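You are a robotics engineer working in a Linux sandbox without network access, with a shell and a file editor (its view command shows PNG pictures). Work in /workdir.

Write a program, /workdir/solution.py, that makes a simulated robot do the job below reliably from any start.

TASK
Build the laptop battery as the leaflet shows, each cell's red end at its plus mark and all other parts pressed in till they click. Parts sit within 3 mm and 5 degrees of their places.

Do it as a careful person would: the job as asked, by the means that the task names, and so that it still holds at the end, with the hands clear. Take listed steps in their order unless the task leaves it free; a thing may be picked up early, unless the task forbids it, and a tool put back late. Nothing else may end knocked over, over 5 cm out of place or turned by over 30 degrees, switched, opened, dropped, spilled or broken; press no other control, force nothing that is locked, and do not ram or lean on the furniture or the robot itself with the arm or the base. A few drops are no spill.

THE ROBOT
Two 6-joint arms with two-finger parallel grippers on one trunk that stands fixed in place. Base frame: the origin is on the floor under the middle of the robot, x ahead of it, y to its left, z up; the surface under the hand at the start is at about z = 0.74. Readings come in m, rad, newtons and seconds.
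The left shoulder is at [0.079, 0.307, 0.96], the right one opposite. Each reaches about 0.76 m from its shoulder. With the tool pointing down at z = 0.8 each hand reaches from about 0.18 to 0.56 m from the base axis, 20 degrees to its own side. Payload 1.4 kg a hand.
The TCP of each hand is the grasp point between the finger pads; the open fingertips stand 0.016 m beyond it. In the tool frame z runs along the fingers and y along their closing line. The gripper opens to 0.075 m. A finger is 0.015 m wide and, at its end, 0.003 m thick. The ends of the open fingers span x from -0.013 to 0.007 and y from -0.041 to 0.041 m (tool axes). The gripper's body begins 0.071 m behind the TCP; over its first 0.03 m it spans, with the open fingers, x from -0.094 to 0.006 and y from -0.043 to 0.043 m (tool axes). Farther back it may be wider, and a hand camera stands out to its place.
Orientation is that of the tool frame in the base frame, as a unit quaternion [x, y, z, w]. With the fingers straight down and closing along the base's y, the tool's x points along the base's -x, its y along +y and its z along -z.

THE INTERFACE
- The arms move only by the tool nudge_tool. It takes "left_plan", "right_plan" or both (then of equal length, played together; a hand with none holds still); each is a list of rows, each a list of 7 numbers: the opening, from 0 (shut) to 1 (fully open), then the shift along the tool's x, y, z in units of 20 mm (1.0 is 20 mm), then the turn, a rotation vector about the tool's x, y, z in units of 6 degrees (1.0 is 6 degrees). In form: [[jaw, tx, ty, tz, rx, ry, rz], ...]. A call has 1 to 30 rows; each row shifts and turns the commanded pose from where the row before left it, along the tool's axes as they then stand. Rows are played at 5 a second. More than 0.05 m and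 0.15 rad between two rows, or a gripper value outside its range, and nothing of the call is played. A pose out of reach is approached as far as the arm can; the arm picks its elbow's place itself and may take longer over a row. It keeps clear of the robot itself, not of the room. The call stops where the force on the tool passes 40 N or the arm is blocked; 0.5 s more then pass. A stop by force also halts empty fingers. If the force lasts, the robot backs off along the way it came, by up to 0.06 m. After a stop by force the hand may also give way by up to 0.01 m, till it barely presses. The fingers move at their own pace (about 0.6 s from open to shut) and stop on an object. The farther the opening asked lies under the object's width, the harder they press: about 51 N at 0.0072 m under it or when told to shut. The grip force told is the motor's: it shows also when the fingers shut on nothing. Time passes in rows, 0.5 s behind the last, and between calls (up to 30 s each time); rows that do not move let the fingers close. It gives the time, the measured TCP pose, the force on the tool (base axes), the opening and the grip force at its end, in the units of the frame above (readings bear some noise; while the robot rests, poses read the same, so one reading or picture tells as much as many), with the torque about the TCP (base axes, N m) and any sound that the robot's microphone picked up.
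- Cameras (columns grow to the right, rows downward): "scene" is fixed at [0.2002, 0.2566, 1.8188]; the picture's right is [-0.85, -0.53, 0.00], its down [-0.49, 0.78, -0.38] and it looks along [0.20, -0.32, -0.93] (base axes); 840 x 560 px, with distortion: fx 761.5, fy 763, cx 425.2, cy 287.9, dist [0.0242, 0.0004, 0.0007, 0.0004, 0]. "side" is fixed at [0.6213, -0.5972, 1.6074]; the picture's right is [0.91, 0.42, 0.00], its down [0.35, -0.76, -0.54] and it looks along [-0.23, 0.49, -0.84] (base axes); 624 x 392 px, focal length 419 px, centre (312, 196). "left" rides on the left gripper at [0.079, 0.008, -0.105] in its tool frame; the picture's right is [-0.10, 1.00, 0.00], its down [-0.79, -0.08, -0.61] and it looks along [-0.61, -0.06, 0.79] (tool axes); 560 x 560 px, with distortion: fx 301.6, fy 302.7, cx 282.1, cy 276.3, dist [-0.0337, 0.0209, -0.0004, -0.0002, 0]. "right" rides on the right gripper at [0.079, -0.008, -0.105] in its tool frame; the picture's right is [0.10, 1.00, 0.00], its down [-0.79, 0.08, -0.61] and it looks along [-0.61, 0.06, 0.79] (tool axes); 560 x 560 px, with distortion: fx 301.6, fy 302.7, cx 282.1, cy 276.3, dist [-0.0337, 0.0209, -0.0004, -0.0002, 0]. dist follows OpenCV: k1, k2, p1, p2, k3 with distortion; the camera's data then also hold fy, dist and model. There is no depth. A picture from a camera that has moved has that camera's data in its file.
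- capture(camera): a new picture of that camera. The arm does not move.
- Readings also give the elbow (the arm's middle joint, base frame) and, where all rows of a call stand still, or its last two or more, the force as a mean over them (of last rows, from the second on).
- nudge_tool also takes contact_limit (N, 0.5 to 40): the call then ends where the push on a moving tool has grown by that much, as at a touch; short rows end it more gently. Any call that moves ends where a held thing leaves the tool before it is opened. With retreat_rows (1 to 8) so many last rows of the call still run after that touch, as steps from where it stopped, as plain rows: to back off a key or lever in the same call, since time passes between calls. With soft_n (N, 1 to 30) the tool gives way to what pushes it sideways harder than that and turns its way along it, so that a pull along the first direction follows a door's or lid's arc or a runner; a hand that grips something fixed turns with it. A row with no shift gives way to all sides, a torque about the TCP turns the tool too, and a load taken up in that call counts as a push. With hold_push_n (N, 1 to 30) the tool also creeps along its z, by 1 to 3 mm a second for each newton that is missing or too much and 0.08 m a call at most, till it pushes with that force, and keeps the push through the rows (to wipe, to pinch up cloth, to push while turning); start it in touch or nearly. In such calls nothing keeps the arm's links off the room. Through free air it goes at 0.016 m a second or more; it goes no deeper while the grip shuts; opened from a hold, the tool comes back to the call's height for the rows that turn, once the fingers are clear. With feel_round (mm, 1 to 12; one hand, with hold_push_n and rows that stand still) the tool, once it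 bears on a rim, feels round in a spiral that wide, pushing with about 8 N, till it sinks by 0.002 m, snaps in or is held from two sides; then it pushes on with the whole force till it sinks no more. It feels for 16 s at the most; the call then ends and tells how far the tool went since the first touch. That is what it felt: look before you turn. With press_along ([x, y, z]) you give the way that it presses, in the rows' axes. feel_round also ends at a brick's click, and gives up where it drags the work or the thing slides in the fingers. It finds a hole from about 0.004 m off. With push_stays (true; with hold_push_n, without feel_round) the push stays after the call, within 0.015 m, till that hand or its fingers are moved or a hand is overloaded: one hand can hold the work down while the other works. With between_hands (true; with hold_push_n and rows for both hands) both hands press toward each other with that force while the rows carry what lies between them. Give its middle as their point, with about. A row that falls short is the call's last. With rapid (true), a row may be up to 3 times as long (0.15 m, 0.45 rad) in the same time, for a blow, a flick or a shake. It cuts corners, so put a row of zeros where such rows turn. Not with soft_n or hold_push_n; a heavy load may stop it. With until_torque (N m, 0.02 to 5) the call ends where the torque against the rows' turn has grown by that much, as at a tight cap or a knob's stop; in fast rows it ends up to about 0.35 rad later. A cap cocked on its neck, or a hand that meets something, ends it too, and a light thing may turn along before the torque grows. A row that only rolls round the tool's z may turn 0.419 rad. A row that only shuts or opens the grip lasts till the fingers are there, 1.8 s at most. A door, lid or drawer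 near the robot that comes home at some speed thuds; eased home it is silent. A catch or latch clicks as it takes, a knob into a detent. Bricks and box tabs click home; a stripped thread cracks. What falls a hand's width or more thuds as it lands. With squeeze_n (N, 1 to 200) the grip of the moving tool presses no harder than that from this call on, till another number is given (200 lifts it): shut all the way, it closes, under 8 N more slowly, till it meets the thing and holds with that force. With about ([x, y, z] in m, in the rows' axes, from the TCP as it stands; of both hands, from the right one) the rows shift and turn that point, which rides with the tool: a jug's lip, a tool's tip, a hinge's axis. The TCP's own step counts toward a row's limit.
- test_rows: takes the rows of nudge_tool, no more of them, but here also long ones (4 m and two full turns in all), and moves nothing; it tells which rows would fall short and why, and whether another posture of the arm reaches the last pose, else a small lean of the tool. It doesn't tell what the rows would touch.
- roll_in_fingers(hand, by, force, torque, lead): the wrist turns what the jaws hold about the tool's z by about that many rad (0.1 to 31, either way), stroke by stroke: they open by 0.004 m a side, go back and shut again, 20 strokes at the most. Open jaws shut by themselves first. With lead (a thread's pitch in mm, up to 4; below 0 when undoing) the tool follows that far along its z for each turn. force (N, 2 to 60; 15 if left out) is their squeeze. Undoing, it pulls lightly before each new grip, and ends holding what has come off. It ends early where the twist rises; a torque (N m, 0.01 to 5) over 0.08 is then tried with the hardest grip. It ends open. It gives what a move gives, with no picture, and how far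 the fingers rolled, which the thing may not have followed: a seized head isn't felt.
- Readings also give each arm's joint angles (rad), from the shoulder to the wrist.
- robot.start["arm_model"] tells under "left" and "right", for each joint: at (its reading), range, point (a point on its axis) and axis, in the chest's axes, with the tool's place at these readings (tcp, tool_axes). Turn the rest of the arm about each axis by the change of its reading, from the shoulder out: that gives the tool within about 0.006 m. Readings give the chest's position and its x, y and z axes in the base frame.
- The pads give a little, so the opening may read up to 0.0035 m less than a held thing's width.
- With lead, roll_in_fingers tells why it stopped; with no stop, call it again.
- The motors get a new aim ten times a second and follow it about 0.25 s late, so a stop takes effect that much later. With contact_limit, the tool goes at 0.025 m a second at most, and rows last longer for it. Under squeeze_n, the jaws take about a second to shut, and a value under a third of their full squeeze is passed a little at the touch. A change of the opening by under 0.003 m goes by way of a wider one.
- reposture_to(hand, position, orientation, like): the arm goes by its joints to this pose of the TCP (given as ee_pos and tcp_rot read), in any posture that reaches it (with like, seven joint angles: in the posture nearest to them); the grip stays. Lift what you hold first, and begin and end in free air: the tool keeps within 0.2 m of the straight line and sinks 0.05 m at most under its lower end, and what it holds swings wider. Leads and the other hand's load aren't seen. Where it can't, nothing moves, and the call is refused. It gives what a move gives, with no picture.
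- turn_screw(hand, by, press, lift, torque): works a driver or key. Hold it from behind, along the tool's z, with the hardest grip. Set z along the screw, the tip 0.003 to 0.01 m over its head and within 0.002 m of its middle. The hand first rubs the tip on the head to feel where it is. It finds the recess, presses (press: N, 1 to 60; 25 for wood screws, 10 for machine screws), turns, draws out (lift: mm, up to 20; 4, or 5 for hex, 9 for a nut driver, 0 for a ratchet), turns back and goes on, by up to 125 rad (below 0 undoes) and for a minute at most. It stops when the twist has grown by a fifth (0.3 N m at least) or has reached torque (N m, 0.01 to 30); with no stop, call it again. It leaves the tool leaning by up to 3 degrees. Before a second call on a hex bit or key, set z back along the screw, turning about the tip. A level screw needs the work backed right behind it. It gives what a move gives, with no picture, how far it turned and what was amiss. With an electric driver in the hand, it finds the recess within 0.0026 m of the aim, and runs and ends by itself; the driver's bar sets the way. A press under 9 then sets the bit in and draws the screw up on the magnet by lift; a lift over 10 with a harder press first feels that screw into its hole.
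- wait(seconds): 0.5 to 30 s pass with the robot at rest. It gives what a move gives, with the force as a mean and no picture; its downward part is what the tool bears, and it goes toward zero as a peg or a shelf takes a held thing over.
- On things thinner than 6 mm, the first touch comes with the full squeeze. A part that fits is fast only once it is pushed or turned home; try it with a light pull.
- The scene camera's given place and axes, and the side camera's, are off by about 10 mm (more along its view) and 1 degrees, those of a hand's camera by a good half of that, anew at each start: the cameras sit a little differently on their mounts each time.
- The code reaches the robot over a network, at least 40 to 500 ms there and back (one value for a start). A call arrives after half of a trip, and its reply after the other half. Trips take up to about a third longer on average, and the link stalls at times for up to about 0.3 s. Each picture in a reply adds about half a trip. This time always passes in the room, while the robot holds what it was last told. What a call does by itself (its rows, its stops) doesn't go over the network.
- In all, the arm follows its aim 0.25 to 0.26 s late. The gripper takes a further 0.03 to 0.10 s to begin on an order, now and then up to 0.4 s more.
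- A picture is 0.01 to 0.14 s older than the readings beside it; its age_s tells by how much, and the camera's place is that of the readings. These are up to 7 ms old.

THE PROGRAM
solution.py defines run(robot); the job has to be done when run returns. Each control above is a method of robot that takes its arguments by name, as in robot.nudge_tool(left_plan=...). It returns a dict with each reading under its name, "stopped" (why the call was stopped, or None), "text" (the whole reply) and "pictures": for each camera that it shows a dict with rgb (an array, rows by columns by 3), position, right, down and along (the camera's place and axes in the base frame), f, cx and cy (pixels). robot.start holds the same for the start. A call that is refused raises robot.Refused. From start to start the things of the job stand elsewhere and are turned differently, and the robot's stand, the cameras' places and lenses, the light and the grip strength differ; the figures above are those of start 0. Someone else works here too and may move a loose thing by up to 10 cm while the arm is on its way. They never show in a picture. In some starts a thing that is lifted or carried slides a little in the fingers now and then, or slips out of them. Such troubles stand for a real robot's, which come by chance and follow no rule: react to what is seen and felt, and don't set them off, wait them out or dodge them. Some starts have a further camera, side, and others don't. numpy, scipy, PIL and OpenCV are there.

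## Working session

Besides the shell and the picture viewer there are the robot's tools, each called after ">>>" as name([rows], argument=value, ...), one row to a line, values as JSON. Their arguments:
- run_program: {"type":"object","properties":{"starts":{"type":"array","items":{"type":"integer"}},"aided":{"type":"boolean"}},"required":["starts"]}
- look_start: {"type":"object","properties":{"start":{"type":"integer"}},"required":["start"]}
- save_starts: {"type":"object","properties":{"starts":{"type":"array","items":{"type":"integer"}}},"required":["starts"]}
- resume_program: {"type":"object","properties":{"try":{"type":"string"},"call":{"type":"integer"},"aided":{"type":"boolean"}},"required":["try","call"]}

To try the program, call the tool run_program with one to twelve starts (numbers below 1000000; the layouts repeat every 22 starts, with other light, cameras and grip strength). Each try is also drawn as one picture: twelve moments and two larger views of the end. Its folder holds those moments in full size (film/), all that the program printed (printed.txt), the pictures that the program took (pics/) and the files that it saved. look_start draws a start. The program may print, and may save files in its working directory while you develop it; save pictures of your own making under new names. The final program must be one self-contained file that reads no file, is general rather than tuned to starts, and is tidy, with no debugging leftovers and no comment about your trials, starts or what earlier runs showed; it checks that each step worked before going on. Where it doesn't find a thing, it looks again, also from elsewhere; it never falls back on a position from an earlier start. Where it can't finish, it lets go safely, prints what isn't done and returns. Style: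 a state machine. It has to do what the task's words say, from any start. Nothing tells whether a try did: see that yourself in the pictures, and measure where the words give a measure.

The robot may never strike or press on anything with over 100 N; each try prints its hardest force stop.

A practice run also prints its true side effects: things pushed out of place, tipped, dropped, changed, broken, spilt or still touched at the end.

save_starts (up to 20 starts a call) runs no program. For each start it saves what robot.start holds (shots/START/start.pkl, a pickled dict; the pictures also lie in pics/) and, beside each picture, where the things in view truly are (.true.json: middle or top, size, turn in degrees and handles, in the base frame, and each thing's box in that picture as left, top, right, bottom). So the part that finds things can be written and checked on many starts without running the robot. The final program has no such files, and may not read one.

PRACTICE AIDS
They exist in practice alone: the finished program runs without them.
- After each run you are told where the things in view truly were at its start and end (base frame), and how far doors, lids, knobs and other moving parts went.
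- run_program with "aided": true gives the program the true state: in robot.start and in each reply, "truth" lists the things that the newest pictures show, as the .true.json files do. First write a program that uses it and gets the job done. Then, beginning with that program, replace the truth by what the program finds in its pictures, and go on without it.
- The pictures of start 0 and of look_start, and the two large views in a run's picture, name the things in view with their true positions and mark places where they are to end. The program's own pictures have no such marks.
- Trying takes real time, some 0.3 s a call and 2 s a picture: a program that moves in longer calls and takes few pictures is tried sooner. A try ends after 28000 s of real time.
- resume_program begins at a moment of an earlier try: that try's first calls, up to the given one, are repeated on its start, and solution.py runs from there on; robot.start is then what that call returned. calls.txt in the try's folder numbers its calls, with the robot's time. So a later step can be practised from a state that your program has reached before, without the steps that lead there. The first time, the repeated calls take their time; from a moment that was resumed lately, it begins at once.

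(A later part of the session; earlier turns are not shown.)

```bash
cd /workdir; cat src/m_job.py
```

```text
# ---------------------------------------------------------------- the job

class GiveUp(Exception):
    """The job cannot be finished."""


HERE = np.eye(4)
SIDES = {"left": 1, "right": -1}
DRILL = (((-0.04, 0.06, 0.15), 0, 0), ((-0.01, 0.08, 0.08), -90, 0), ((0.0, 0.0, 0.06), -40, 10),
         ((0.0, 0.05, 0.06), 0, 20), ((0.0, 0.10, 0.07), 45, 0), ((0.0, 0.03, 0.06), -90, 20))
SWEEP = ([(x, 0.1) for x in (-0.15, 0.0, 0.13, 0.25)] + [(x, 0.3) for x in (0.25, 0.13, 0.0, -0.15)]
         + [(x, 0.46) for x in (-0.13, 0.0, 0.13)])
FINE = np.r_[0.5 * MM, 0.5 * MM, 1.2 * MM, 0.7 * DEGREE, 0.7 * DEGREE, 0.3 * DEGREE]
COARSE = FINE * [2.5, 2.5, 1, 2, 2, 4]
SURE, SLIDE = 0.25, 1.6 * MM


def proud(kind, offset):
    """How far the highest end of a part stands over its seat, from its pose relative to the seat."""
    return offset[2, 3] + abs(offset[2, :2]) @ kind.size[:2] / 2


class Workplace:
    """The arms, what is known of the things before them, and the skills that the states are made of."""

    def __init__(self, robot):
        self.robot, self.estimate, self.ear = robot, Estimate(), Ear()
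        self.arms = [Arm(robot, hand, self.estimate, self.ear) for hand in ("left", "right")]
        self.estimate.share([arm.calibration.span for arm in self.arms], doubt(40, 40, 8, 0.3, 0.3, 5))
        self.jig, self.tray, self.mark = (Mark(self.estimate) for _ in range(3))
        self.table, self.loose, self.fitted = None, [], []
        self.pick, self.hold, self.mistaken, self.demand = None, None, [], 1.0

    # ------------------------------------------------------------ what stands where

    def built(self, frame=HERE):
        return [(TRAY, frame)] + [(seat.kind.shape, frame @ seat.pose) for seat in self.fitted]

    def bodies(self, but=None):
        loose = [(part.kind.shape, part.pose) for part in self.loose if part is not but]
        return self.built(self.tray.pose) + [(JIG, self.jig.pose)] + loose

    def around(self, but=None):
        return Surroundings(self.table, self.bodies(but))

    def held_pose(self):
        return self.arm.pose @ inv(self.hold)

    def holding(self):
        width = self.pick.width
        return max(0.4 * width, width - 4.5 * MM) < self.arm.opening < width + 2 * MM

    # ------------------------------------------------------------ moving about

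    def use(self, arm):
        """Work with this arm from now on, the other one parked."""
        if arm is not self.arm:
            self.park()
            self.arm = arm

    def park(self):
        side = SIDES[self.arm.hand]
        self.travel(pose(pointing(side * 35), (0.24, side * 0.43, TABLE_Z + 0.23)))

    def travel(self, goal):
        """Go to a pose by the lowest way that clears all things."""
        arm, start = self.arm, self.arm.pose
        points = finger_points(max(arm.opening, arm.jaw * FULL_OPENING))
        if self.hold is not None:
            points = np.vstack([points, apply(inv(self.hold), self.pick.part.kind.shape.corners)])
        ways = []
        for height in (0.03, 0.055, 0.08, 0.11, 0.15) if self.table else (0.15,):
            ends = [arm.within_reach(shifted(T, UP * max(TABLE_Z + height - apply(T, points)[:, 2].min(), 0))) for T in (start, goal)]
            first, last = arm.kin.solve(arm.calibration.as_read(np.array(ends)))
            way = np.array([arm.calibration.true_pose(first + s * (last - first), 0 * first) for s in np.linspace(0, 1, 25)])
            cost = 100 * height + 1000 * max(-arm.room(np.array(ends)).min(), 0)
            if self.table:
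                lowest = placed(way, points)[..., 2].min() - TABLE_Z
                cost += self.around().cost(way, points, 0.015).max() + 2000 * max(0.025 - lowest, 0)
            ways.append((cost, ends))
        up, over = min(ways, key=lambda way: way[0])[1]
        if gap(start, up)[0] > 4 * MM:
            arm.line(up, 0.02)
        if gap(over, goal)[0] > 4 * MM:
            arm.swing(over)
            arm.line(goal, 0.02)
        else:
            arm.swing(goal)

    def rise(self, height):
        self.arm.line(self.arm.within_reach(shifted(self.arm.pose, UP * height)))

    def vantage(self, arm, point, height, turn=0.0, ahead=1.0):
        """A pose from which the camera sees a point of the table from that height, as steeply as it can."""
        roll, pitch = choices(np.arange(-90, 91, 15.0), np.arange(-20, 41, 5.0))
        R = pointing(np.angle(complex(*(point - arm.kin.base)[:2]), deg=True) + roll, pitch)
        sight = R @ arm.mount[:3, :3] @ [0.0, -0.35, 1.0]
        poses = pose(R, point + sight * height / sight[:, 2:] - R @ arm.mount[:3, 3])
        cost = abs(pitch + 10) + 0.2 * abs(roll - turn) + 1e3 * (arm.room(poses) < 0.1) + 1e3 * (poses[:, 0, 3] > ahead)
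        if self.table:
            cost += 5 * self.around().cost(poses, finger_points(FULL_OPENING), 0.02)
        return poses[cost.argmin()] if cost.min() < 1e3 else None

    # ------------------------------------------------------------ looking

    def look(self, others=()):
        """A picture by the working hand, which also brings the tray's place and the calibration up to date."""
        view, others = self.arm.look(), list(others)
        if self.hold is not None:
            others.append((self.pick.part.kind.shape, self.held_pose()))
        a = self.estimate.observe(self.arm, view, self.tray, self.built(), [(JIG, self.jig.pose)] + others, 0, 0.45)
        b = self.estimate.observe(self.arm, view, self.jig, [(JIG, HERE)], self.built(self.tray.pose) + others, 0, 0.45)
        say("  look", a, b, untwist(inv(self.jig.pose) @ self.tray.pose)[[0, 1, 5]] * [1e3, 1e3, 57.3], view=view)
        return view

    def lock_on(self, guess, first):
        """Find the tray with the working hand's camera, from several places if need be."""
        arm = self.arm
        views = [View(self.robot.start["pictures"][arm.hand])]
        for turn, x, y, height in ((0, 0, 0, 0.3), (-25, 0, 0.05, 0.36), (25, 0.1, 0, 0.4), (0, -0.1, 0.1, 0.4), (0, 0, -0.1, 0.4)):
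            T = self.vantage(arm, guess + (x, SIDES[arm.hand] * y, 0), height, turn)
            if T is None:
                continue
            self.travel(T)
            view = arm.look()
            views.append(view)
            arm.mount, share = fit_mount(views, arm.told_mount, arm.opening)
            view.T, view.hidden = arm.pose @ arm.mount, gripper_mask(view, arm.mount, arm.opening)
            if share < 0.5 or len(views) < 3:
                continue
            T, share = find_tray(view, 3.0)
            say("  tray", arm.hand, share, T[:3, 3], yaw_of(T))
            if share > 0.55 and (first or gap(T, self.jig.pose)[0] < 0.1 and gap(T, self.jig.pose)[1] < 0.5):
                if first:
                    self.jig.put(pose(rot_z(yaw_of(T)), (*T[:2, 3], TABLE_Z + TRAY_FLOOR)), 0, 0)
                    self.tray.put(self.jig.pose, 0.5 * MM, 0.2 * DEGREE)
                self.estimate.take(arm, self.jig, inv(arm.pose) @ T, np.linalg.inv(doubt(2, 2, 2, 0.7, 0.7, 0.7)))
                return
        raise GiveUp("the tray is not in sight")

    def calibrate(self):
        """Look at the tray from many postures, so as to learn the arm's faults and the camera's colours."""
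        arm, side, balances = self.arm, SIDES[self.arm.hand], []
        for (x, y, z), yaw, pitch in DRILL:
            T = arm.within_reach(pose(pointing(side * yaw, pitch), np.r_[self.jig.pose[:2, 3], TABLE_Z] + (x, side * y, z)))
            if arm.room(T) > 0.04:
                arm.swing(T)
                balances.append(colour_balance(self.look(), self.jig.pose))
        arm.balance = np.nanmedian(balances, 0)

    def spot_parts(self, kind, views, count, rests):
        """Add up to so many parts of a kind, resting in one of these ways, that the views show and that are not yet known."""
        table, found = self.table, []
        barred = table.beyond | (table.jig if kind.directed else table.bulky)

        def allowed(places):
            return ~table.at(barred, places) & ~covered(self.loose + self.mistaken, places, 5 * MM)

        for rest in rests:
            found += [(sure * (0.55 if kind.pale and table.at(table.grown(table.racks, 0.004), T[:3, 3]) else 1), T)
                      for sure, T in find_parts(kind, views, count, allowed, rest)]
        found.sort(key=lambda fit: -fit[0])
        say("  found", kind.name, *[np.r_[sure, T[:2, 3], T[2, 2]] for sure, T in found[:count + 2]])
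        parts = [Part(kind, table.resting(kind, T)) for sure, T in found[:count] if sure > SURE * self.demand]
        self.loose += parts
        return parts

    def locate(self, reach=0.0):
        """Measure where the part to be picked lies; false if it is not there. With a reach, it is sought and judged anew."""
        arm, part = self.arm, self.pick.part
        kind, view = part.kind, self.look([(part.kind.shape, part.pose)])
        others, T = self.bodies(part), self.mark.pose
        fits = [fit_part(view, kind, T, others)]
        if reach and fits[0][0] < 0.5:
            fits.append(fit_part(view, kind, match_part(view, kind, T, reach, np.arange(-24, 25, 8)), others))
        sure, seen = max(fits, key=lambda fit: fit[0])
        say("  locate", sure, untwist(inv(T) @ seen) * ([1e3] * 3 + [57.3] * 3), shown=[(kind.shape, seen)])
        if reach and sure < (1.6 if kind is PAD else 1) * SURE * self.demand:
            return False
        if sure > SURE / 2 and (gap(seen, T)[0] > 4 * MM or gap(seen, T)[1] > 5 * DEGREE):
            turn = rotvec(seen[:3, :3] @ T[:3, :3].T)[2]
            self.mark.put(pose(rot_z(turn) @ T[:3, :3], view.on_plane(view.project(seen[:3, 3]), T[2, 3])), 4 * MM, 5 * DEGREE)
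        in_tool = inv(arm.pose) @ self.mark.pose
        ray = unit(in_tool[:3, 3] - arm.mount[:3, 3])
        noise = carry(in_tool) @ doubt(0.1, 0.1, 0.1, 0.5, 0.5, 0.5) @ carry(in_tool).T
        noise[:3, :3] += np.outer(ray, ray) * (8 * MM) ** 2
        share = self.estimate.observe(arm, view, self.mark, [(kind.shape, HERE)], others, noise, 0.4)
        say("  share", share)
        part.pose = self.mark.pose
        return sure > SURE / 2 or share > 0.6

    def watch_hold(self):
        """Look at the held part and note where it sits in the fingers; gives how far it has slid along their pads.

        The depth and tilt of a small part do not show from here, so they stay as they were when it was gripped."""
        view, kind, P = self.look(), self.pick.part.kind, self.held_pose()
        view.T = self.arm.pose @ self.arm.mount
        across = self.arm.pose[:3, 1]
        up = P[:3, abs(P[2, :3]).argmax()] if kind is not CELL else np.cross(P[:3, 0], across)
        frame = pose(np.c_[unit(np.cross(across, up)), across, unit(np.cross(np.cross(across, up), across))], P[:3, 3])
        rest = (0.4, 2, 1, 1.5, 0.4) if kind is LID else (0.3, 0.02, 0.1, 0.05, 0.3)
        fits = [fit_motion(view, [(kind.shape, P)], self.bodies(), frame, doubt(size, *rest), reaches)
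                for size, reaches in ((0.7, [2, 2]), (3, [10, 4, 2]))]
        M, share, _ = fits[int(fits[1][2][0, 0] > 1.6 * fits[0][2][0, 0])]
        say("  hold", share, untwist(inv(frame) @ M @ frame) * ([1e3] * 3 + [57.3] * 3), [round(f[2][0, 0] * 1e-6) for f in fits], shown=[(kind.shape, M @ P)])
        if share < 0.35:
            return np.inf
        self.hold = inv(M @ P) @ self.arm.pose
        return 0.0 if kind is LID else abs((inv(frame) @ M @ frame)[0, 3])

    def inspect(self, seat):
        """How sure a new picture makes it that the seat's part is there, and its pose relative to the seat."""
        view = self.look([(seat.kind.shape, self.tray.pose @ seat.pose)])
        T = self.tray.pose @ seat.pose
        sure, seen = fit_part(view, seat.kind, T, self.bodies())
        say("  inspect", sure, untwist(inv(T) @ seen) * ([1e3] * 3 + [57.3] * 3), shown=[(seat.kind.shape, seen)])
        return sure, inv(T) @ seen

    # ------------------------------------------------------------ touching

    def lower(self, goal, height):
        """Bring the held part down to that height over the goal, if nothing stops it; gives the height reached."""
        self.arm.line(shifted(goal @ self.hold, UP * height), 0.003, push=(0, 0, 0))
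        say("  lowered", goal=goal)
        return self.held_pose()[2, 3] - goal[2, 3]

    def sinks(self, goal):
        """Whether the held part, going down from where it is, passes the rim and gets to where it is let go."""
        kind = self.pick.part.kind
        for height in sorted({max(kind.rim - 5.5 * MM, kind.drop), kind.drop}, reverse=True):
            nearer = shifted(goal, (self.held_pose() - goal)[:3, 3] * [0.5, 0.5, 0])
            if self.lower(nearer, height) > min(height + 2.7 * MM, kind.rim - 1.5 * MM):
                return False
        return True

    def rub(self, goal, ways):
        """Slide the held part along the rim under a light weight, in each of some ways; true when it sinks in."""
        arm, landed, force = self.arm, self.held_pose()[2, 3], 0.7
        for way in ways:
            for _ in range(5):
                offset = (self.held_pose() - goal)[:3, 3] @ way
                if offset > 1.7 * MM:
                    break
                aim = shifted(goal, way * (offset + MM) + UP * (landed - MM - goal[2, 3])) @ self.hold
                arm.play(arm.joints([blend(arm.pose, aim, s) for s in (0.5, 1)]), [way * force * s - 2.5 * UP for s in (0.7, 1)])
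                say("  rub", way * force, goal=goal)
                if self.held_pose()[2, 3] < landed - 1.8 * MM:
                    return self.sinks(goal)
                force += 0.4
            force = max(0.7, force - 0.8)
        return False

    def let_go(self, slack, height):
        """Open the fingers and draw them off."""
        self.hold = None
        self.arm.set_opening(self.pick.width + slack)
        say("  opened")
        self.rise(height)

    def stand_over(self, seat, alongs, height, opening, turns=(0, 180)):
        """Bring the handier arm over a seat; gives the pose at which the fingertips are that high over its middle."""
        along, turn, pitch = choices(alongs, turns, np.arange(-36, 37, 6))
        frame = self.tray.pose @ seat.pose
        R = pointing(yaw_of(frame) / DEGREE + turn, pitch)
        poses = pose(R, apply(frame, np.c_[along, 0 * along, height + 0 * along])) @ pose(None, -fingertip(R))
        cost = 0.25 * abs(pitch) + 100 * abs(along) + self.around().cost(shifted(poses, UP * 3 * MM), finger_points(opening), 1.5 * MM)
        change = 14 * np.minimum(np.linalg.norm(R - self.arm.pose[:3, :3], axis=(1, 2)), 1)
        costs = np.array([cost + reach_cost(arm, poses, shifted(poses, UP * 0.04)) + (change if arm is self.arm else 20) for arm in self.arms])
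        if not np.isfinite(costs.min()):
            raise Jolt("out of reach")
        hand, best = np.unravel_index(costs.argmin(), costs.shape)
        in_tray = inv(self.tray.pose) @ poses[best]
< truncated lines 276-288 >
...T)
        arm.line(shifted(T, UP * (min(seat.kind.rim, 8 * MM) + 4 * MM)))
        if arm.opening > 2 * MM:
            arm.set_opening(0)
        arm.line(shifted(T, UP * 5 * MM), 0.004, push=(0, 0, 0))
        if np.linalg.norm((apply(arm.pose, tip) - apply(T, tip))[:2]) > 1.5 * MM:
            arm.settle(shifted(T, UP * 6 * MM), COARSE * [1, 1, 2, 1, 1, 1], tip, 2)
        arm.line(T, 0.003, push=-UP)
        for force in forces:
            arm.play(arm.joints([T]) * 2, [-UP * force] * 2)
            say("  tap", force, (apply(arm.pose, tip) - apply(T, tip)) * 1e3)
            if self.ear.fast > fast:
                break
        arm.play(arm.joints([T]) * 2, [-UP * force / 2, 0 * UP])
        self.tray.loosen(0.7 * MM, 0.3 * DEGREE)
        self.rise(0.02)
        say("  tapped")
        return self.ear.fast > fast

    def square(self, seat):
        """Pinch the lid and the tray under it together: their sides come flush, and the lid drops over the parts."""
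        T = self.stand_over(seat, (0, -0.025, 0.025, -0.05, 0.05), 3.5 * MM - seat.pose[2, 3], 0.072)
        self.arm.line(T, 0.006)
        self.arm.settle(T, COARSE, tries=2)
        self.arm.set_opening(0, 6)
        say("  pinched", self.arm.opening)
        self.arm.set_opening(0.072)
        self.tray.loosen(1.5 * MM, 0.6 * DEGREE)
        self.rise(0.04)

    def unclicked(self):
        """How many of the fitted parts have popped loose, going by the sounds."""
        return sum(seat.kind is not CELL for seat in self.fitted) - self.ear.fast

    def press_again(self, last, spare=0):
        """Press on the fitted parts, those nearest to a seat first, till as many have clicked as should, and some to spare."""
        kinds = [seat.kind for seat in self.fitted]
        open_to_view = self.fitted[kinds.index(LID) if LID in kinds else 0:]
        near = sorted((seat for seat in open_to_view if seat.kind is not CELL), key=last.distance)
        for seats, forces in ((near[:4], (6, 11)), (near, (9, 16))):
            for seat in seats:
                if self.unclicked() + spare > 0:
                    say("  again", seat.kind.name, seat.pose[1, 3] * 1e3)
                    self.tap(seat, 0, forces)


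class Job(Workplace):
    """The state machine. Each state is a method that returns the next state, or None at the end."""

    def __init__(self, robot):
        super().__init__(robot)
        self.seats, self.way, self.lost_at, self.failures = list(LEAFLET), None, None, []
        self.tries = self.attempts = self.jolts = self.pops = 0

    def run(self, state):
        while state:
            say("STATE", state.__name__, job=self)
            try:
                state = state()
            except GiveUp as reason:
                print(f"Giving up: {reason}.")
                state = self.abandon
            except (Jolt, self.robot.Refused, ValueError) as trouble:
                say("  JOLT", repr(trouble), trouble=trouble)
                state = self.recover

    def survey(self):
        """Find the tray, calibrate each arm on it and look over the table."""
        T, share = find_tray(View(self.robot.start["pictures"]["scene"]), 0.7)
        guess, views = np.r_[T[:2, 3] if share > 0.55 else (0.42, 0.0), TABLE_Z], []
        for first, arm in zip((True, False), self.arms[::-1]):
            self.use(arm)
            self.lock_on(guess, first)
            self.calibrate()
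            guess = np.r_[self.jig.pose[:2, 3], TABLE_Z]
            for x, y in SWEEP:
                T = self.vantage(arm, guess + (x, SIDES[arm.hand] * y, 0), 0.28 if y < 0.4 else 0.32, ahead=guess[0] + 0.14)
                if T is not None:
                    self.travel(T)
                    views.append(self.look())
        say("  views", views=views)
        self.table = Table(views, self.jig.pose)
        kinds = [seat.kind for seat in self.seats]
        self.table.racks &= ~covered(self.spot_parts(LID, views, 1, LID.rests), self.table.grid, 5 * MM)
        for kind in dict.fromkeys(kind for kind in kinds if kind is not LID):
            self.spot_parts(kind, views, kinds.count(kind), kind.rests[:1])
        self.table.carve(views, [(part.kind.shape, part.pose) for part in self.loose])
        return self.choose

    def choose(self):
        """Pick the part, the arm and the grip for the next seat."""
        if self.unclicked() > 0 and not any(part.askew for part in self.loose):
            return self.mend
        if not self.seats:
            return self.finish
        seat, self.tries, self.pick = self.seats[0], self.tries + 1, None
        if self.tries > 20:
            raise GiveUp(f"the {seat.kind.name} would not go in")
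        bound = 300.0
        for part in self.loose:
            for arm in sorted(self.arms, key=lambda arm: arm is not self.arm) if part.kind is seat.kind else ():
                change = 3 * (arm is not self.arm)
                pick = Pick(arm, part, seat, self.tray.pose, self.around(part), self.failures, bound - change)
                if pick.cost < bound - change:
                    self.pick, bound = pick, pick.cost + change
        say("  pick", pick=self.pick)
        return self.approach if self.pick else self.search

    def search(self):
        """Look for a part of the kind that is needed: first where one was lost, then all over the table."""
        kind, middle = self.seats[0].kind, np.r_[self.jig.pose[:2, 3], TABLE_Z]
        near = middle if self.lost_at is None else np.r_[self.lost_at[:2], TABLE_Z]
        points = [middle + (x, side * y, 0) for x, y in SWEEP for side in (1, -1) if y < 0.4]
        points = [near, near] + sorted(points, key=lambda point: np.linalg.norm(point - near))
        views = []
        for number, point in enumerate(points):
            arms = sorted(self.arms, key=lambda arm: np.linalg.norm((point - arm.kin.base)[:2]) + 0.1 * (arm is not self.arm))
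            T = self.vantage(arms[0], point, 0.27, 40 * (-1) ** (number + self.tries))
            if T is not None:
                self.use(arms[0])
                self.arm.jaw = 1.0
                self.travel(T)
                views = views[-3:] + [self.look()]
                if number and self.spot_parts(kind, views, 1, kind.rests):
                    break
        else:
            self.mistaken, self.demand, self.tries = [], 0.75 * self.demand, self.tries + 4
        self.lost_at = None
        return self.choose

    def lose(self, place):
        """Strike the part that was to be picked off the list, and seek it round that place."""
        self.loose, self.hold, self.lost_at = [part for part in self.loose if part is not self.pick.part], None, place
        return self.search

    def approach(self):
        """Bring the open hand over the part and make sure that it is still there."""
        pick, before = self.pick, self.pick.part.pose
        self.use(pick.arm)
        self.arm.jaw = pick.opening / FULL_OPENING
        self.mark.put(before, 5 * MM, 5 * DEGREE)
        self.travel(backed(before @ pick.grip, 0.05))
        if not self.locate(0.015):
            self.mistaken += [pick.part] if pick.part.kind.pale else []
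            return self.lose(before[:3, 3])
        moved, turned = gap(before, pick.part.pose)
        return self.choose if moved > 0.01 or turned > 12 * DEGREE else self.grip

    def grip(self):
        """Lower the fingers round the part, shut them and lift it."""
        arm, pick, part = self.arm, self.pick, self.pick.part
        clear = (part.kind.size[2] - part.kind.lift + 7 * MM) / -(part.pose @ pick.grip)[2, 2]
        arm.line(backed(part.pose @ pick.grip, clear))
        if not self.locate():
            arm.line(backed(arm.pose, 0.04))
            return self.lose(part.pose[:3, 3])
        arm.settle(backed(part.pose @ pick.grip, clear), COARSE, tries=2)
        arm.line(part.pose @ pick.grip, 0.004)
        arm.settle(part.pose @ pick.grip, COARSE, tries=2)
        arm.set_opening(0)
        seen = inv(arm.pose) @ part.pose
        say("  gripped", arm.opening, untwist(inv(part.pose @ pick.grip) @ arm.pose) * ([1e3] * 3 + [57.3] * 3))
        if not self.holding():
            arm.set_opening(pick.opening)
            arm.line(backed(arm.pose, 0.04))
            self.failures.append(part.pose @ pick.grip)
            return self.lose(part.pose[:3, 3])
        across = seen[:3, abs(seen[1, :3]).argmax()]
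        seen = pose(rot(np.cross(across * np.sign(across[1]), (0, 1, 0)))) @ shifted(seen, (0, 0, -0.012))
        self.hold = inv(shifted(seen, (0, -seen[1, 3], 0.012)))
        self.loose.remove(part)
        self.rise(0.03)
        slid = self.watch_hold()
        return self.carry if pick.direct and not part.askew and slid < SLIDE else self.set_down

    def carry(self):
        """Take the part over its seat."""
        seat = self.seats[0]
        costs = seating_costs(self.arm, seat, self.tray.pose, self.hold[None], self.around())[0]
        if costs.min() > 3 * DETOUR:
            return self.set_down
        self.way, self.attempts, self.pops = seat.ways[costs.argmin()], 0, self.ear.pops
        self.travel(shifted(self.tray.pose @ self.way @ self.hold, UP * (seat.kind.rim + 0.02)))
        return self.insert if self.watch_hold() < SLIDE else self.set_down

    def insert(self):
        """Aim the part at its seat and let it in; where it catches on the rim, feel for the opening."""
        arm, kind = self.arm, self.seats[0].kind
        self.attempts += 1
        arm.line(shifted(self.tray.pose @ self.way @ self.hold, UP * (kind.rim + 7 * MM)), 0.006)
        if self.watch_hold() > SLIDE or self.attempts > 4:
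            return self.set_down
        goal = self.tray.pose @ self.way
        arm.line(shifted(goal @ self.hold, UP * (kind.rim + 3 * MM)), 0.004)
        arm.settle(shifted(goal @ self.hold, UP * (kind.rim + 2 * MM)), FINE, inv(self.hold)[:3, 3], 3)
        say("  settled", goal=goal)
        self.tray.loosen(1.5 * MM, 0.6 * DEGREE)
        if kind.drop > kind.rim or self.sinks(goal):
            return self.release
        miss = (inv(goal) @ self.held_pose())[:2, 3]
        along, across = (-np.sign(miss[k] + 1e-9) * goal[:3, k] * [1, 1, 0] for k in (0, 1))
        ways = [across, along, -across, -along] if abs(miss[1]) > 0.4 * abs(miss[0]) else [along, across, -along, -across]
        ways = [along, -along] if kind is CELL else ways[:2 * self.attempts]
        return self.release if self.rub(goal, ways) or self.unclicked() < 0 else self.insert

    def release(self):
        """Let the part go in its seat."""
        kind = self.seats[0].kind
        self.let_go(kind.slack, max(kind.size[2] - kind.lift + 0.014, 0.02))
        return self.check

    def set_down(self):
        """Stand the part on a free spot of the mat, to be gripped anew."""
        arm, part = self.arm, self.pick.part
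        spot = free_spot(arm, self.hold, self.pick.width, self.seats[0], self.arms, self.tray.pose, self.around())
        if spot is None:
            raise GiveUp(f"there is no room to put the {part.kind.name} down")
        self.travel(shifted(spot @ self.hold, UP * 0.03))
        self.watch_hold()
        arm.line(shifted(spot @ self.hold, UP * 0.008))
        self.lower(spot, -4 * MM)
        left = self.held_pose()
        self.let_go(0.01, 0.03)
        self.loose.append(Part(part.kind, pose(spot[:3, :3], (*left[:2, 3], spot[2, 3]))))
        return self.choose

    def check(self):
        """See that the part stands in its seat."""
        seat = self.seats[0]
        sure, offset = self.inspect(seat)
        if seat.kind is LID:
            for _ in range(2):
                self.square(seat)
                sure, offset = self.inspect(seat)
                if proud(seat.kind, offset) < 4 * MM:
                    break
            return self.press if proud(seat.kind, offset) < 4 * MM and self.unclicked() <= 0 else self.take_back
        if self.unclicked() < 0 or sure > SURE / 2 and np.linalg.norm(offset[:2, 3]) < 6 * MM:
            return self.tick_off if seat.kind is CELL else self.press
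        return self.take_back

    def press(self):
        """Press the part in till it clicks."""
        seat = self.seats[0]
        end = min(max(seat.kind.size[0] / 2 - 0.012, 0), 0.06)
        for along, forces in ((0, (6, 11, 16)), (-end, (8, 16)), (end, (8, 16)), (0, (12, 24))):
            if self.tap(seat, along, forces) or self.unclicked() < 0:
                return self.tick_off
            self.inspect(seat)
        if self.ear.pops > self.pops and seat.kind is not LID:
            self.press_again(seat, 1)
        return self.tick_off if self.unclicked() < 0 else self.take_back

    def mend(self):
        """Press in again what has popped loose."""
        self.press_again(self.fitted[-1])
        if self.unclicked() > 0:
            print("A part was heard to pop loose, but none clicked when pressed again.")
            self.ear.snaps += self.unclicked()
        return self.choose

    def take_back(self):
        """Count a part that is not home as loose again."""
        seat = self.seats[0]
        self.loose.append(Part(seat.kind, shifted(self.tray.pose @ self.way, UP * 3 * MM), askew=True))
        return self.choose

    def tick_off(self):
        self.fitted.append(self.seats.pop(0))
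        self.tries, self.failures, self.mistaken, self.demand = 0, [], [], 1.0
        return self.choose

    def recover(self):
        """Go on after a move that was stopped."""
        self.jolts += 1
        if self.jolts > 40 or self.table is None:
            raise GiveUp("the arm keeps being stopped")
        if self.hold is not None and not self.holding():
            return self.lose(self.arm.pose[:3, 3])
        if self.pick and self.pick.part in self.loose:
            self.failures += [self.pick.part.pose @ self.pick.grip] * 2
        self.rise(0.03)
        return self.choose if self.hold is None else self.set_down

    def abandon(self):
        """Put down what is held, take the hand away and tell what is left to do."""
        print("Not done:", ", ".join(seat.kind.name for seat in self.seats))
        for step in (self.set_down, self.put_on_tray, self.park):
            try:
                if self.hold is not None or step == self.park:
                    step()
            except (GiveUp, Jolt, self.robot.Refused, ValueError) as trouble:
                print(f"While letting go: {trouble}.")
        return None

    def put_on_tray(self):
        """With no room elsewhere, lay the held part on the tray over its seat."""
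        goal = self.tray.pose @ self.seats[0].pose
        goal = pose(self.held_pose()[:3, :3], goal[:3, 3])
        self.travel(shifted(goal @ self.hold, UP * 0.04))
        self.lower(goal, self.seats[0].kind.rim)
        self.let_go(0.01, 0.04)

    def finish(self):
        self.park()
        print("The battery is built.")
        return None


def say(*words, **more):
    pass


def run(robot):
    job = Job(robot)
    job.run(job.survey)
```

>>> resume_program(try="030_start3", call=691, aided=true)

```text
start 3: the program ran to its end; ended at 2003 s after 271 calls; force stops 0; side effects: cs swabs tipped; cs swabs was pushed out of place; picture: runs/031_start3/film.png
truly, at the start (base frame, m): green cell middle [0.245, 0.287, 0.749], turned 41.0 degrees; green cell middle [0.32, 0.327, 0.751], turned 88.0 degrees; green cell middle [0.384, 0.275, 0.753], turned -90.0 degrees; green cell middle [0.426, 0.275, 0.753], turned -90.0 degrees; green cell middle [0.468, 0.275, 0.753], turned -90.0 degrees; green cell middle [0.579, 0.242, 0.749], turned 26.0 degrees; orange contact plate middle [0.461, 0.011, 0.749], turned 159.0 degrees; orange contact plate middle [0.345, 0.029, 0.749], turned 161.0 degrees; orange contact plate middle [0.614, 0.145, 0.749], turned 138.0 degrees; orange contact plate middle [0.426, -0.139, 0.749], turned -21.0 degrees; green protection board middle [0.367, -0.209, 0.748], turned 10.0 degrees; white connector block middle [0.31, -0.016, 0.749], turned 101.0 degrees; blue charge gauge middle [0.257, -0.23, 0.748], turned 24.0 degrees; yellow heat sensor middle [0.325, 0.168, 0.748], turned 85.0 degrees; black battery lid middle [0.53, 0.071, 0.749], turned -86.0 degrees; red locking tab middle [0.25, -0.05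, 0.748], turned -7.0 degrees
truly, at the end (base frame, m): green cell middle [0.393, 0.049, 0.758], turned -90.0 degrees; green cell middle [0.416, 0.12, 0.758], turned -90.0 degrees; green cell middle [0.416, 0.049, 0.758], turned -90.0 degrees; green cell middle [0.394, -0.022, 0.758], turned -90.0 degrees; green cell middle [0.394, 0.121, 0.758], turned -90.0 degrees; orange contact plate middle [0.404, 0.085, 0.758], turned -90.0 degrees; orange contact plate middle [0.405, 0.157, 0.758], turned -90.0 degrees; green protection board middle [0.431, 0.114, 0.757], turned 90.0 degrees; white connector block middle [0.431, 0.044, 0.758], turned 90.0 degrees; blue charge gauge middle [0.431, -0.002, 0.758], turned 90.0 degrees; black battery lid middle [0.409, 0.049, 0.765], turned -90.0 degrees; red locking tab middle [0.409, -0.076, 0.757], turned -90.0 degrees; grey rubber foot middle [0.758, -0.12, 0.744], turned -70.0 degrees; red locking tab middle [0.41, 0.175, 0.757], turned -91.0 degrees; grey rubber foot middle [0.403, -0.043, 0.776], turned 90.0 degrees; red puffer middle [0.335, -0.362, 0.785], turned -90.0 degrees
dev stop
fitted 18 calls 962 real 705
```

```bash
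cd /workdir; sed -n 274,292p src/m_job.py; cat src/e_parts.py; cat src/k_plan.py
```

```text
        hand, best = np.unravel_index(costs.argmin(), costs.shape)
        in_tray = inv(self.tray.pose) @ poses[best]
        self.use(self.arms[hand])
        self.arm.jaw = opening / FULL_OPENING
        over = pose(poses[best, :3, :3], (*poses[best, :2, 3], max(poses[best, 2, 3], frame[2, 3]) + 0.028))
        if gap(self.arm.pose, over)[0] > 0.025 or gap(self.arm.pose, over)[1] > 0.15:
            self.travel(over)
            self.look([] if seat in self.fitted else [(seat.kind.shape, frame)])
        return self.tray.pose @ in_tray

    def tap(self, seat, along, forces):
        """Press on the seat's part with the shut fingertips, harder and harder; true if it clicks."""
        fast = self.ear.fast
        T = self.stand_over(seat, [along], seat.kind.size[2] / 2, 0.0, range(0, 360, 30 if seat.kind is LID else 180))
        arm, tip = self.arm, fingertip(T)
        arm.line(shifted(T, UP * (min(seat.kind.rim, 8 * MM) + 4 * MM)))
        if arm.opening > 2 * MM:
            arm.set_opening(0)
        arm.line(shifted(T, UP * 5 * MM), 0.004, push=(0, 0, 0))


# ---------------------------------------------------------------- the kit

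def tray_solids():
    """The tray. Origin: between the cell rows on its floor; x toward the channel, plus marks toward -y."""
    solids = [("tray", -22.75, 32.8, -135, 135, -3.65, -0.05),
              ("rim", -22.75, -20.5, -112.1, 112.1, 0, 8.15), ("rim", 30.5, 32.8, -112.1, 112.1, 0, 8.15),
              ("rim", 20.5, 22.6, -109.85, 109.85, 0, 8.15)]
    for y in (-71, 0, 71):
        solids += [("rim", -1.36, 1.36, y - 32.3, y + 32.3, 0, 8.05)]
        for x in (-11, 11):
            solids += [("plus", x - 6.25, x + 6.25, y - 22.4, y - 18.8, -0.05, 0),
                       ("plus", x - 1.8, x + 1.8, y - 26.85, y - 14.35, -0.05, 0),
                       ("minus", x - 1.8, x + 1.8, y + 15.55, y + 25.65, -0.05, 0)]
    return solids + [("rim", -20.5, 30.5, s * 109.85, s * 112.1, 0, 8.15) for s in (-1, 1)]


def jig_solids():
    """The jig, in the frame of a tray that lies midway between its stops."""
    solids = [("jig", -33.55, 43.55, -145.9, 145.9, -4.0, -3.65),
              ("jig", -29.3, -25.2, -60.8, 60.8, -3.65, 0.6), ("jig", 35.2, 39.3, -60.8, 60.8, -3.65, 0.6)]
    return solids + [("jig", -7.5, 17.5, s * 137.25, s * 141.7, -3.65, 0.6) for s in (-1, 1)]


def block_shape(size, colour, marks=None):
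    """A block about its middle, less its rounded edges; marks: colour, count, pitch, length, width on top, height."""
    x, y, z = (np.array(size) - 0.7) / 2
    solids = [(colour, -x, x, -y, y, -z, z)]
    if marks:
        ink, count, pitch, length, width, height = marks
        for at in (np.arange(count) - (count - 1) / 2) * pitch:
            solids += [(ink, at - length / 2, at + length / 2, -y - 0.2, y + 0.2, -height / 2, height / 2)]
            if width:
                solids += [(ink, at - length / 2, at + length / 2, -width / 2, width / 2, z + 0.1, z + 0.2)]
    return Shape(solids, spacing=1.0)


def cell_shape():
    """A cell about its middle, its red end toward +x."""
    return Shape([("green", -32.2, 23.6, -9, 9, -9, 9), ("red", 23.6, 32.2, -9.1, 9.1, -9.1, 9.1)], round_=True)


def lid_shape():
    """The lid about the middle of its height; its windows lie on the side of +y."""
    top, skirt = 7.25, -4.4
    solids = [("lid", -112.2, 112.2, -27.8, 27.8, skirt, top), ("label", -54.8, 54.8, -20.8, 9.3, top, top + 0.05),
              ("hole", -12.5, 24.7, 17.7, 24.2, top, top + 0.05), ("hole", 40.0, 63.4, 18.7, 23.2, top, top + 0.05)]
    for s in (-1, 1):
        solids += [("lid", s * 112.2, s * 114.3, -9.8, 9.8, -top, -0.3)]
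        solids += [("lid", s * 69.4, s * 89.3, u * 27.8, u * 29.8, -top, -0.3) for u in (-1, 1)]
    return Shape(solids, spacing=2.0)


class Kind:
    """A sort of part. Its frame: origin in the middle, x along its length, z up when it is fitted.

    In mm: lift is how far over its underside the fingertips grip it, rim how far over its seat it may catch,
    drop how far over its seat it is let go, and slack how far the fingers then open. Pale parts resemble the racks."""

    def __init__(self, name, size, shape, lift=9.5, rim=8.15, drop=1.5, slack=6.0, pale=False):
        self.name, self.size, self.directed = name, np.array(size) * MM, isinstance(shape, Shape)
        self.shape = shape if self.directed else block_shape(size, *shape)
        self.lift, self.rim, self.drop, self.slack, self.pale = lift * MM, rim * MM, drop * MM, slack * MM, pale
        self.rests = [np.eye(3)] + ([] if self.directed else [rot(np.eye(3)[self.size[:2].argmax()] * math.pi / 2)])


class Seat:
    """A part's place in the tray (mm, degrees), the ways in which it may go in, and what each costs."""

    def __init__(self, kind, x, y, yaw, floor=0.0):
        self.kind, self.pose = kind, pose(rot_z(yaw * DEGREE), np.array([x, y, floor]) * MM + UP * kind.size[2] / 2)
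        flip, roll = choices((0, 180)[:2 - kind.directed], (0, -7, 7, -14, 14) if kind is CELL else (0, -3, 3))
        self.ways = self.pose @ pose(Rotation.from_euler("ZX", np.c_[flip, roll], degrees=True).as_matrix())
        self.costs = abs(roll) * (0.6 if kind is CELL else 5.0)
        if kind is LID:
            self.ways[:, 0, 3] += 1.2 * MM

    def distance(self, other):
        """The gap between two seats' parts."""
        reach = sum(abs(seat.pose[:2, :3]) @ seat.kind.size / 2 for seat in (self, other))
        return (abs(self.pose - other.pose)[:2, 3] - reach).max()


TRAY, JIG = Shape(tray_solids(), spacing=2.0), Shape(jig_solids(), spacing=2.0)
TRAY_IN_JIG = Shape(tray_solids() + jig_solids(), spacing=2.0)
PLATE = Kind("contact plate", (40, 5, 18), ("orange", ("steel", 1, 0, 33.5, 0, 9)))
BOARD = Kind("protection board", (80, 7, 16), ("board", ("chip", 4, 17.25, 10.8, 4.8, 5.6)))
CONNECTOR = Kind("connector block", (38, 7, 18), ("white", ("gold", 8, 4.4, 1.3, 4.5, 6)), pale=True)
GAUGE = Kind("charge gauge", (26, 7, 17), ("blue", ("lamp", 5, 4.6, 2.2, 4.9, 6)))
SENSOR = Kind("heat sensor", (16, 7, 17), ("yellow", ("chip", 1, 0, 4.8, 4.8, 5.6)))
CELL = Kind("cell", (65, 18, 18), cell_shape(), lift=6, rim=17, drop=19)
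LID = Kind("lid", (224.4, 55.6, 14.5), lid_shape(), lift=3, rim=9, drop=11, slack=12)
TAB = Kind("locking tab", (14, 30, 16), ("red",), rim=4.5, drop=0)
PAD = Kind("grey pad", (20, 11.2, 8), ("grey",), lift=4, rim=3.5, drop=0, pale=True)

LEAFLET = ([Seat(PLATE, 0, y, 0) for y in (-106.5, -35.5, 35.5, 106.5)]
           + [Seat(kind, 26.5, y, 90) for kind, y in ((BOARD, 63.7), (CONNECTOR, -5.95), (GAUGE, -51.6), (SENSOR, -89.4))]
           + [Seat(CELL, x, y, -90) for y in (-71, 0, 71) for x in (11, -11)]
           + [Seat(LID, 5, 0, -90, floor=6.7)]
           + [Seat(TAB, 5, y, 90) for y in (-125, 125)]
           + [Seat(PAD, -0.75, y, 90, floor=21.3) for y in (-91.2, 91.2)])


# ---------------------------------------------------------------- planning (costs are in points; 30 is a detour)

DETOUR = 30.0


def finger_points(opening):
    """Points on the fingers (tool frame), for one opening or a stack of them."""
    z, share, side, outer = choices(np.array([16, 12, 6, -1, -10, -22, -38, -50, -62]) * MM, np.linspace(0, 1, 4), (-1, 1), (0, 1))
    thick, back = finger_section(z)
    y = side * (np.asarray(opening)[..., None] / 2 + outer * thick)
    return np.stack(np.broadcast_arrays(back + share * (FINGER_FRONT - back), y, z), -1)


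def fingertip(R):
    """The lowest point of the shut fingertips (tool frame), for one orientation or a stack of them."""
    x = 1.5 * MM - 5.4 * MM * np.clip(R[..., 2, 0] / 0.2, -1, 1)
    return np.stack([x, 0 * x, 0 * x + TIP], -1)


def bulk_points():
    """Points on the gripper's body and its camera (tool frame)."""
    slabs = [choices(np.linspace(-0.094, 0.006, 6), np.linspace(-half, half, count), [z])
             for half, count, z in ((0.045, 5, -0.071), (0.08, 8, -0.1), (0.05, 4, -0.16))]
    slabs += [choices([x], (-0.03, 0.0, 0.03), [z]) for x, z in ((0.062, -0.118), (0.079, -0.105), (0.094, -0.094), (0.108, -0.115))]
    return np.vstack([np.stack(slab, -1) for slab in slabs])


BULK = bulk_points()


def placed(poses, points):
    return points @ poses[..., :3, :3].swapaxes(-1, -2) + poses[..., None, :3, 3]


def backed(T, distance):
    """Tool poses, drawn back along the fingers."""
    return shifted(T, -distance * T[..., :3, 2])


def reach_cost(arm, poses, others):
    room = np.minimum(arm.room(poses), arm.room(others))
    return np.where(room > 0.03, 60 * np.maximum(0.2 - room, 0), np.inf)


def table_cost(poses):
    """The cost of the gripper's body coming near the table."""
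    lowest = placed(poses, BULK)[..., 2].min(-1) - TABLE_Z
    return np.maximum(0.012 - lowest, 0) * 500 + np.maximum(0.002 - lowest, 0) * 6000


class Surroundings:
    """What the hand may run into: the table's maps, the jig and posed shapes."""

    def __init__(self, table, bodies):
        self.table, self.bodies = table, bodies

    def crowding(self, P, margin):
        """The cost of sets of points (the last axis but one) coming within the margin of the bodies."""
        cost, low, high = np.zeros(P.shape[:-2]), P.reshape(-1, 3).min(0), P.reshape(-1, 3).max(0)
        near = P[..., 2] < TABLE_Z + 0.04 + margin
        for shape, T in self.bodies:
            corners = apply(T, shape.corners)
            if (corners.max(0) > low - margin).all() and (corners.min(0) < high + margin).all():
                beyond = abs(apply(inv(T), P[near]) - (shape.least + shape.most) / 2) - shape.size / 2
                if shape.round:
                    beyond[:, 1:] = np.hypot(*(beyond[:, 1:] + shape.size[1:] / 2).T)[:, None] - shape.size[1] / 2
                away = np.full(near.shape, np.inf)
                away[near] = beyond.max(1)
                away = away.min(-1)
                cost += 8 * np.clip(1 - away / margin, 0, 1) + 12 * np.clip(-away / MM, 0, 5)
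        return cost

    def cost(self, poses, points, margin):
        """The cost of the hand, with these further points, standing at each of the poses."""
        P = placed(poses, points)
        P = np.concatenate([P, placed(poses, BULK)], -2)
        height, cost = P[..., 2] - TABLE_Z, table_cost(poses) + 500 * np.maximum(0.13 - P[..., 0].min(-1), 0)
        for heights, weight in ((self.table.heights, 1000), (self.table.near_heights, 300)):
            top = self.table.at(heights, P)
            cost += weight * np.clip(np.where(top > 0, top + 0.005 - height, 0).max(-1), 0, 0.04)
        return cost + self.crowding(P, margin)


class Part:
    """A loose part, and whether it may not stand level."""

    def __init__(self, kind, T, askew=False):
        self.kind, self.pose, self.askew = kind, T, askew


class Grips:
    """The ways to grip a part: the tool's pose in the part's frame before (pick) and after (hold) the fingers shut."""

    def __init__(self, kind, P):
        rows, upright, height = [], P[2, 2] > 0.9, abs(P[2, :3]) @ kind.size
        level = np.argsort(abs(P[2, :3]))[:2]
        for axis, run in zip(level, kind.size[level[::-1]]):
            if kind.size[axis] < 0.07:
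                skews = np.array([0, -5, 5, -10, 10, -18, 18, -25, 25][:9 if run > kind.size[axis] else 3])
                alongs = np.array([0, -0.5, 0.5, -1, 1][:1 if run < 0.035 else 5]) * (run / 2 - 0.012)
                rows.append(np.stack(choices([axis], [run], (0, 180), np.arange(-54, 55, 6), alongs, skews, (0, -5, 5), (12, 6)), 1))
        axis, run, flip, pitch, along, skew, lean, slack = np.vstack(rows).T
        axis = axis.astype(int)
        self.width = kind.size[axis]
        self.opening = np.minimum(self.width / np.cos(skew * DEGREE) + 0.025 * abs(np.tan(skew * DEGREE)) + slack * MM, FULL_OPENING)
        heading = np.degrees(np.arctan2(P[1, axis], P[0, axis])) - 90 + flip
        lift = kind.lift if upright else min(kind.lift, height / 2 - 1.5 * MM)

        def tool(skew, lean):
            R = pointing(heading + skew, pitch, lean)
            lowest = placed(pose(R), finger_points(self.opening)[:, :16])[..., 2].min(1)
            place = P[:3, 3] - R @ [1 * MM, 0, 13 * MM] + along[:, None] * pointing(heading)[..., 0]
            place[:, 2] = P[2, 3] - height / 2 + lift - lowest
            return inv(P) @ pose(R, place)

        self.pick, self.hold = tool(skew, lean), tool(0 * skew, 0 * lean)
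        self.fit_to_seat = upright & (axis == 1) & (abs(pitch) <= 30) & (abs(skew) <= 10) & (abs(along) < 0.06)
        self.cost = (0.25 * abs(pitch) + 0.02 * np.maximum(abs(pitch) - 30, 0) ** 2 + abs(skew) * (0.3 + 6 * run) + 0.8 * abs(lean)
                     + 40 * abs(along) / run + 1.2 * np.maximum(12 - (self.opening - self.width) / MM, 0) + 5 * (axis != 1))
        standing = shifted(self.hold, UP * (TABLE_Z + kind.size[2] / 2))
        tips = placed(standing, finger_points(self.width)[:, :16])[..., 2].min(1) - TABLE_Z
        self.cost += np.where(axis == 2, np.inf, 0 if upright else table_cost(standing) + 5000 * np.maximum(MM - tips, 0))


def seating_costs(arm, seat, tray, holds, around=None):
    """For each hold and each way into the seat, what it costs; with around, the neighbours count too."""
    kind = seat.kind
    poses = shifted(tray @ seat.ways @ holds[:, None], UP * kind.drop)
    cost = seat.costs + reach_cost(arm, poses, shifted(poses, UP * (kind.rim + 0.02)))
    cost += 0.3 * np.degrees(np.arccos(np.clip(-holds[:, None, 2, 2], -1, 1)))
    return cost + (around.cost(poses, finger_points(kind.size[1] + kind.slack), 1.5 * MM) if around else 0)


class Pick:
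    """The cheapest way for an arm to take a part to a seat, at once (direct) or by way of a free spot.

    Grips like those at the tool poses in failures cost more."""

    def __init__(self, arm, part, seat, tray, around, failures, bound):
        self.arm, self.part, self.cost = arm, part, bound
        grips = Grips(part.kind, part.pose)
        poses = part.pose @ grips.pick
        own = grips.cost + reach_cost(arm, poses, backed(poses, 0.05))
        for T in failures:
            own += 12 * np.exp(-((poses[:, :3, :3] - T[:3, :3]) ** 2).sum((1, 2)) / 0.3 - (gap(T, part.pose)[0] / 0.08) ** 2)
        least = np.full(len(own), DETOUR)
        k = grips.fit_to_seat & (own < bound)
        least[k] = np.minimum(seating_costs(arm, seat, tray, grips.hold[k]).min(1), DETOUR)
        for k in np.array_split(np.argsort(own + least), len(least) // 120):
            if (own + least)[k[0]] >= self.cost:
                break
            seating = np.where(least[k] < DETOUR, seating_costs(arm, seat, tray, grips.hold[k], around).min(1), np.inf)
            cost = own[k] + around.cost(poses[k], finger_points(grips.opening[k]), 4 * MM) + np.minimum(seating, DETOUR)
            if cost.min() < self.cost:
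                best, self.cost, self.direct = k[cost.argmin()], cost.min(), seating[cost.argmin()] < DETOUR
                self.grip, self.opening, self.width = grips.pick[best], grips.opening[best], grips.width[best]


def free_spot(arm, hold, width, seat, arms, tray, around):
    """Where to stand a held part so that one of the arms can take it to its seat from there."""
    kind, table = seat.kind, around.table
    x, y, yaw = choices(np.arange(-0.18, 0.2, 0.02), np.arange(-0.24, 0.25, 0.04), np.arange(0, 360, 30))
    spots = tray @ pose(Rotation.from_euler("z", yaw[:, None], degrees=True).as_matrix(), np.c_[x, y, 0 * x])
    spots[:, 2, 3] = TABLE_Z + kind.size[2] / 2
    body = np.stack(choices(np.linspace(-0.5, 0.5, 3 + int(kind.size[0] / 0.012)), (-0.5, 0.0, 0.5), [0.0]), -1) * kind.size
    bare = table.mat & ~table.grown(table.racks | table.jig, 0.02) & ~table.grown(table.clutter, 0.012)
    cost = reach_cost(arm, spots @ hold, shifted(spots @ hold, UP * 0.03)) + 20 * np.hypot(x, y)
    k = np.isfinite(cost) & table.at(bare, placed(spots, body)).all(1)
    spots, cost = spots[k], cost[k] + around.crowding(placed(spots[k], body), 0.03) * 3 if k.any() else cost[k]
    grips, onward = Grips(kind, pose(None, UP * TABLE_Z)), np.full(len(spots), 2 * DETOUR)
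    for other in arms:
        k = np.nonzero(grips.fit_to_seat & (abs(grips.pick - grips.hold).max((1, 2)) < 1e-6))[0]
        after = grips.cost[k] + seating_costs(other, seat, tray, grips.hold[k], around).min(1) + 4 * (other is not arm)
        for grip, price in zip(grips.pick[k][np.argsort(after)[:24]], np.sort(after)):
            onward = np.minimum(onward, price + reach_cost(other, spots @ grip, backed(spots @ grip, 0.05)))
    k = np.argsort(cost + onward)[:300]
    cost = cost[k] + onward[k] + around.cost(spots[k] @ hold, finger_points(width + 0.012), 6 * MM) if len(k) else []
    return spots[k[np.argmin(cost)]] if len(k) else None
```

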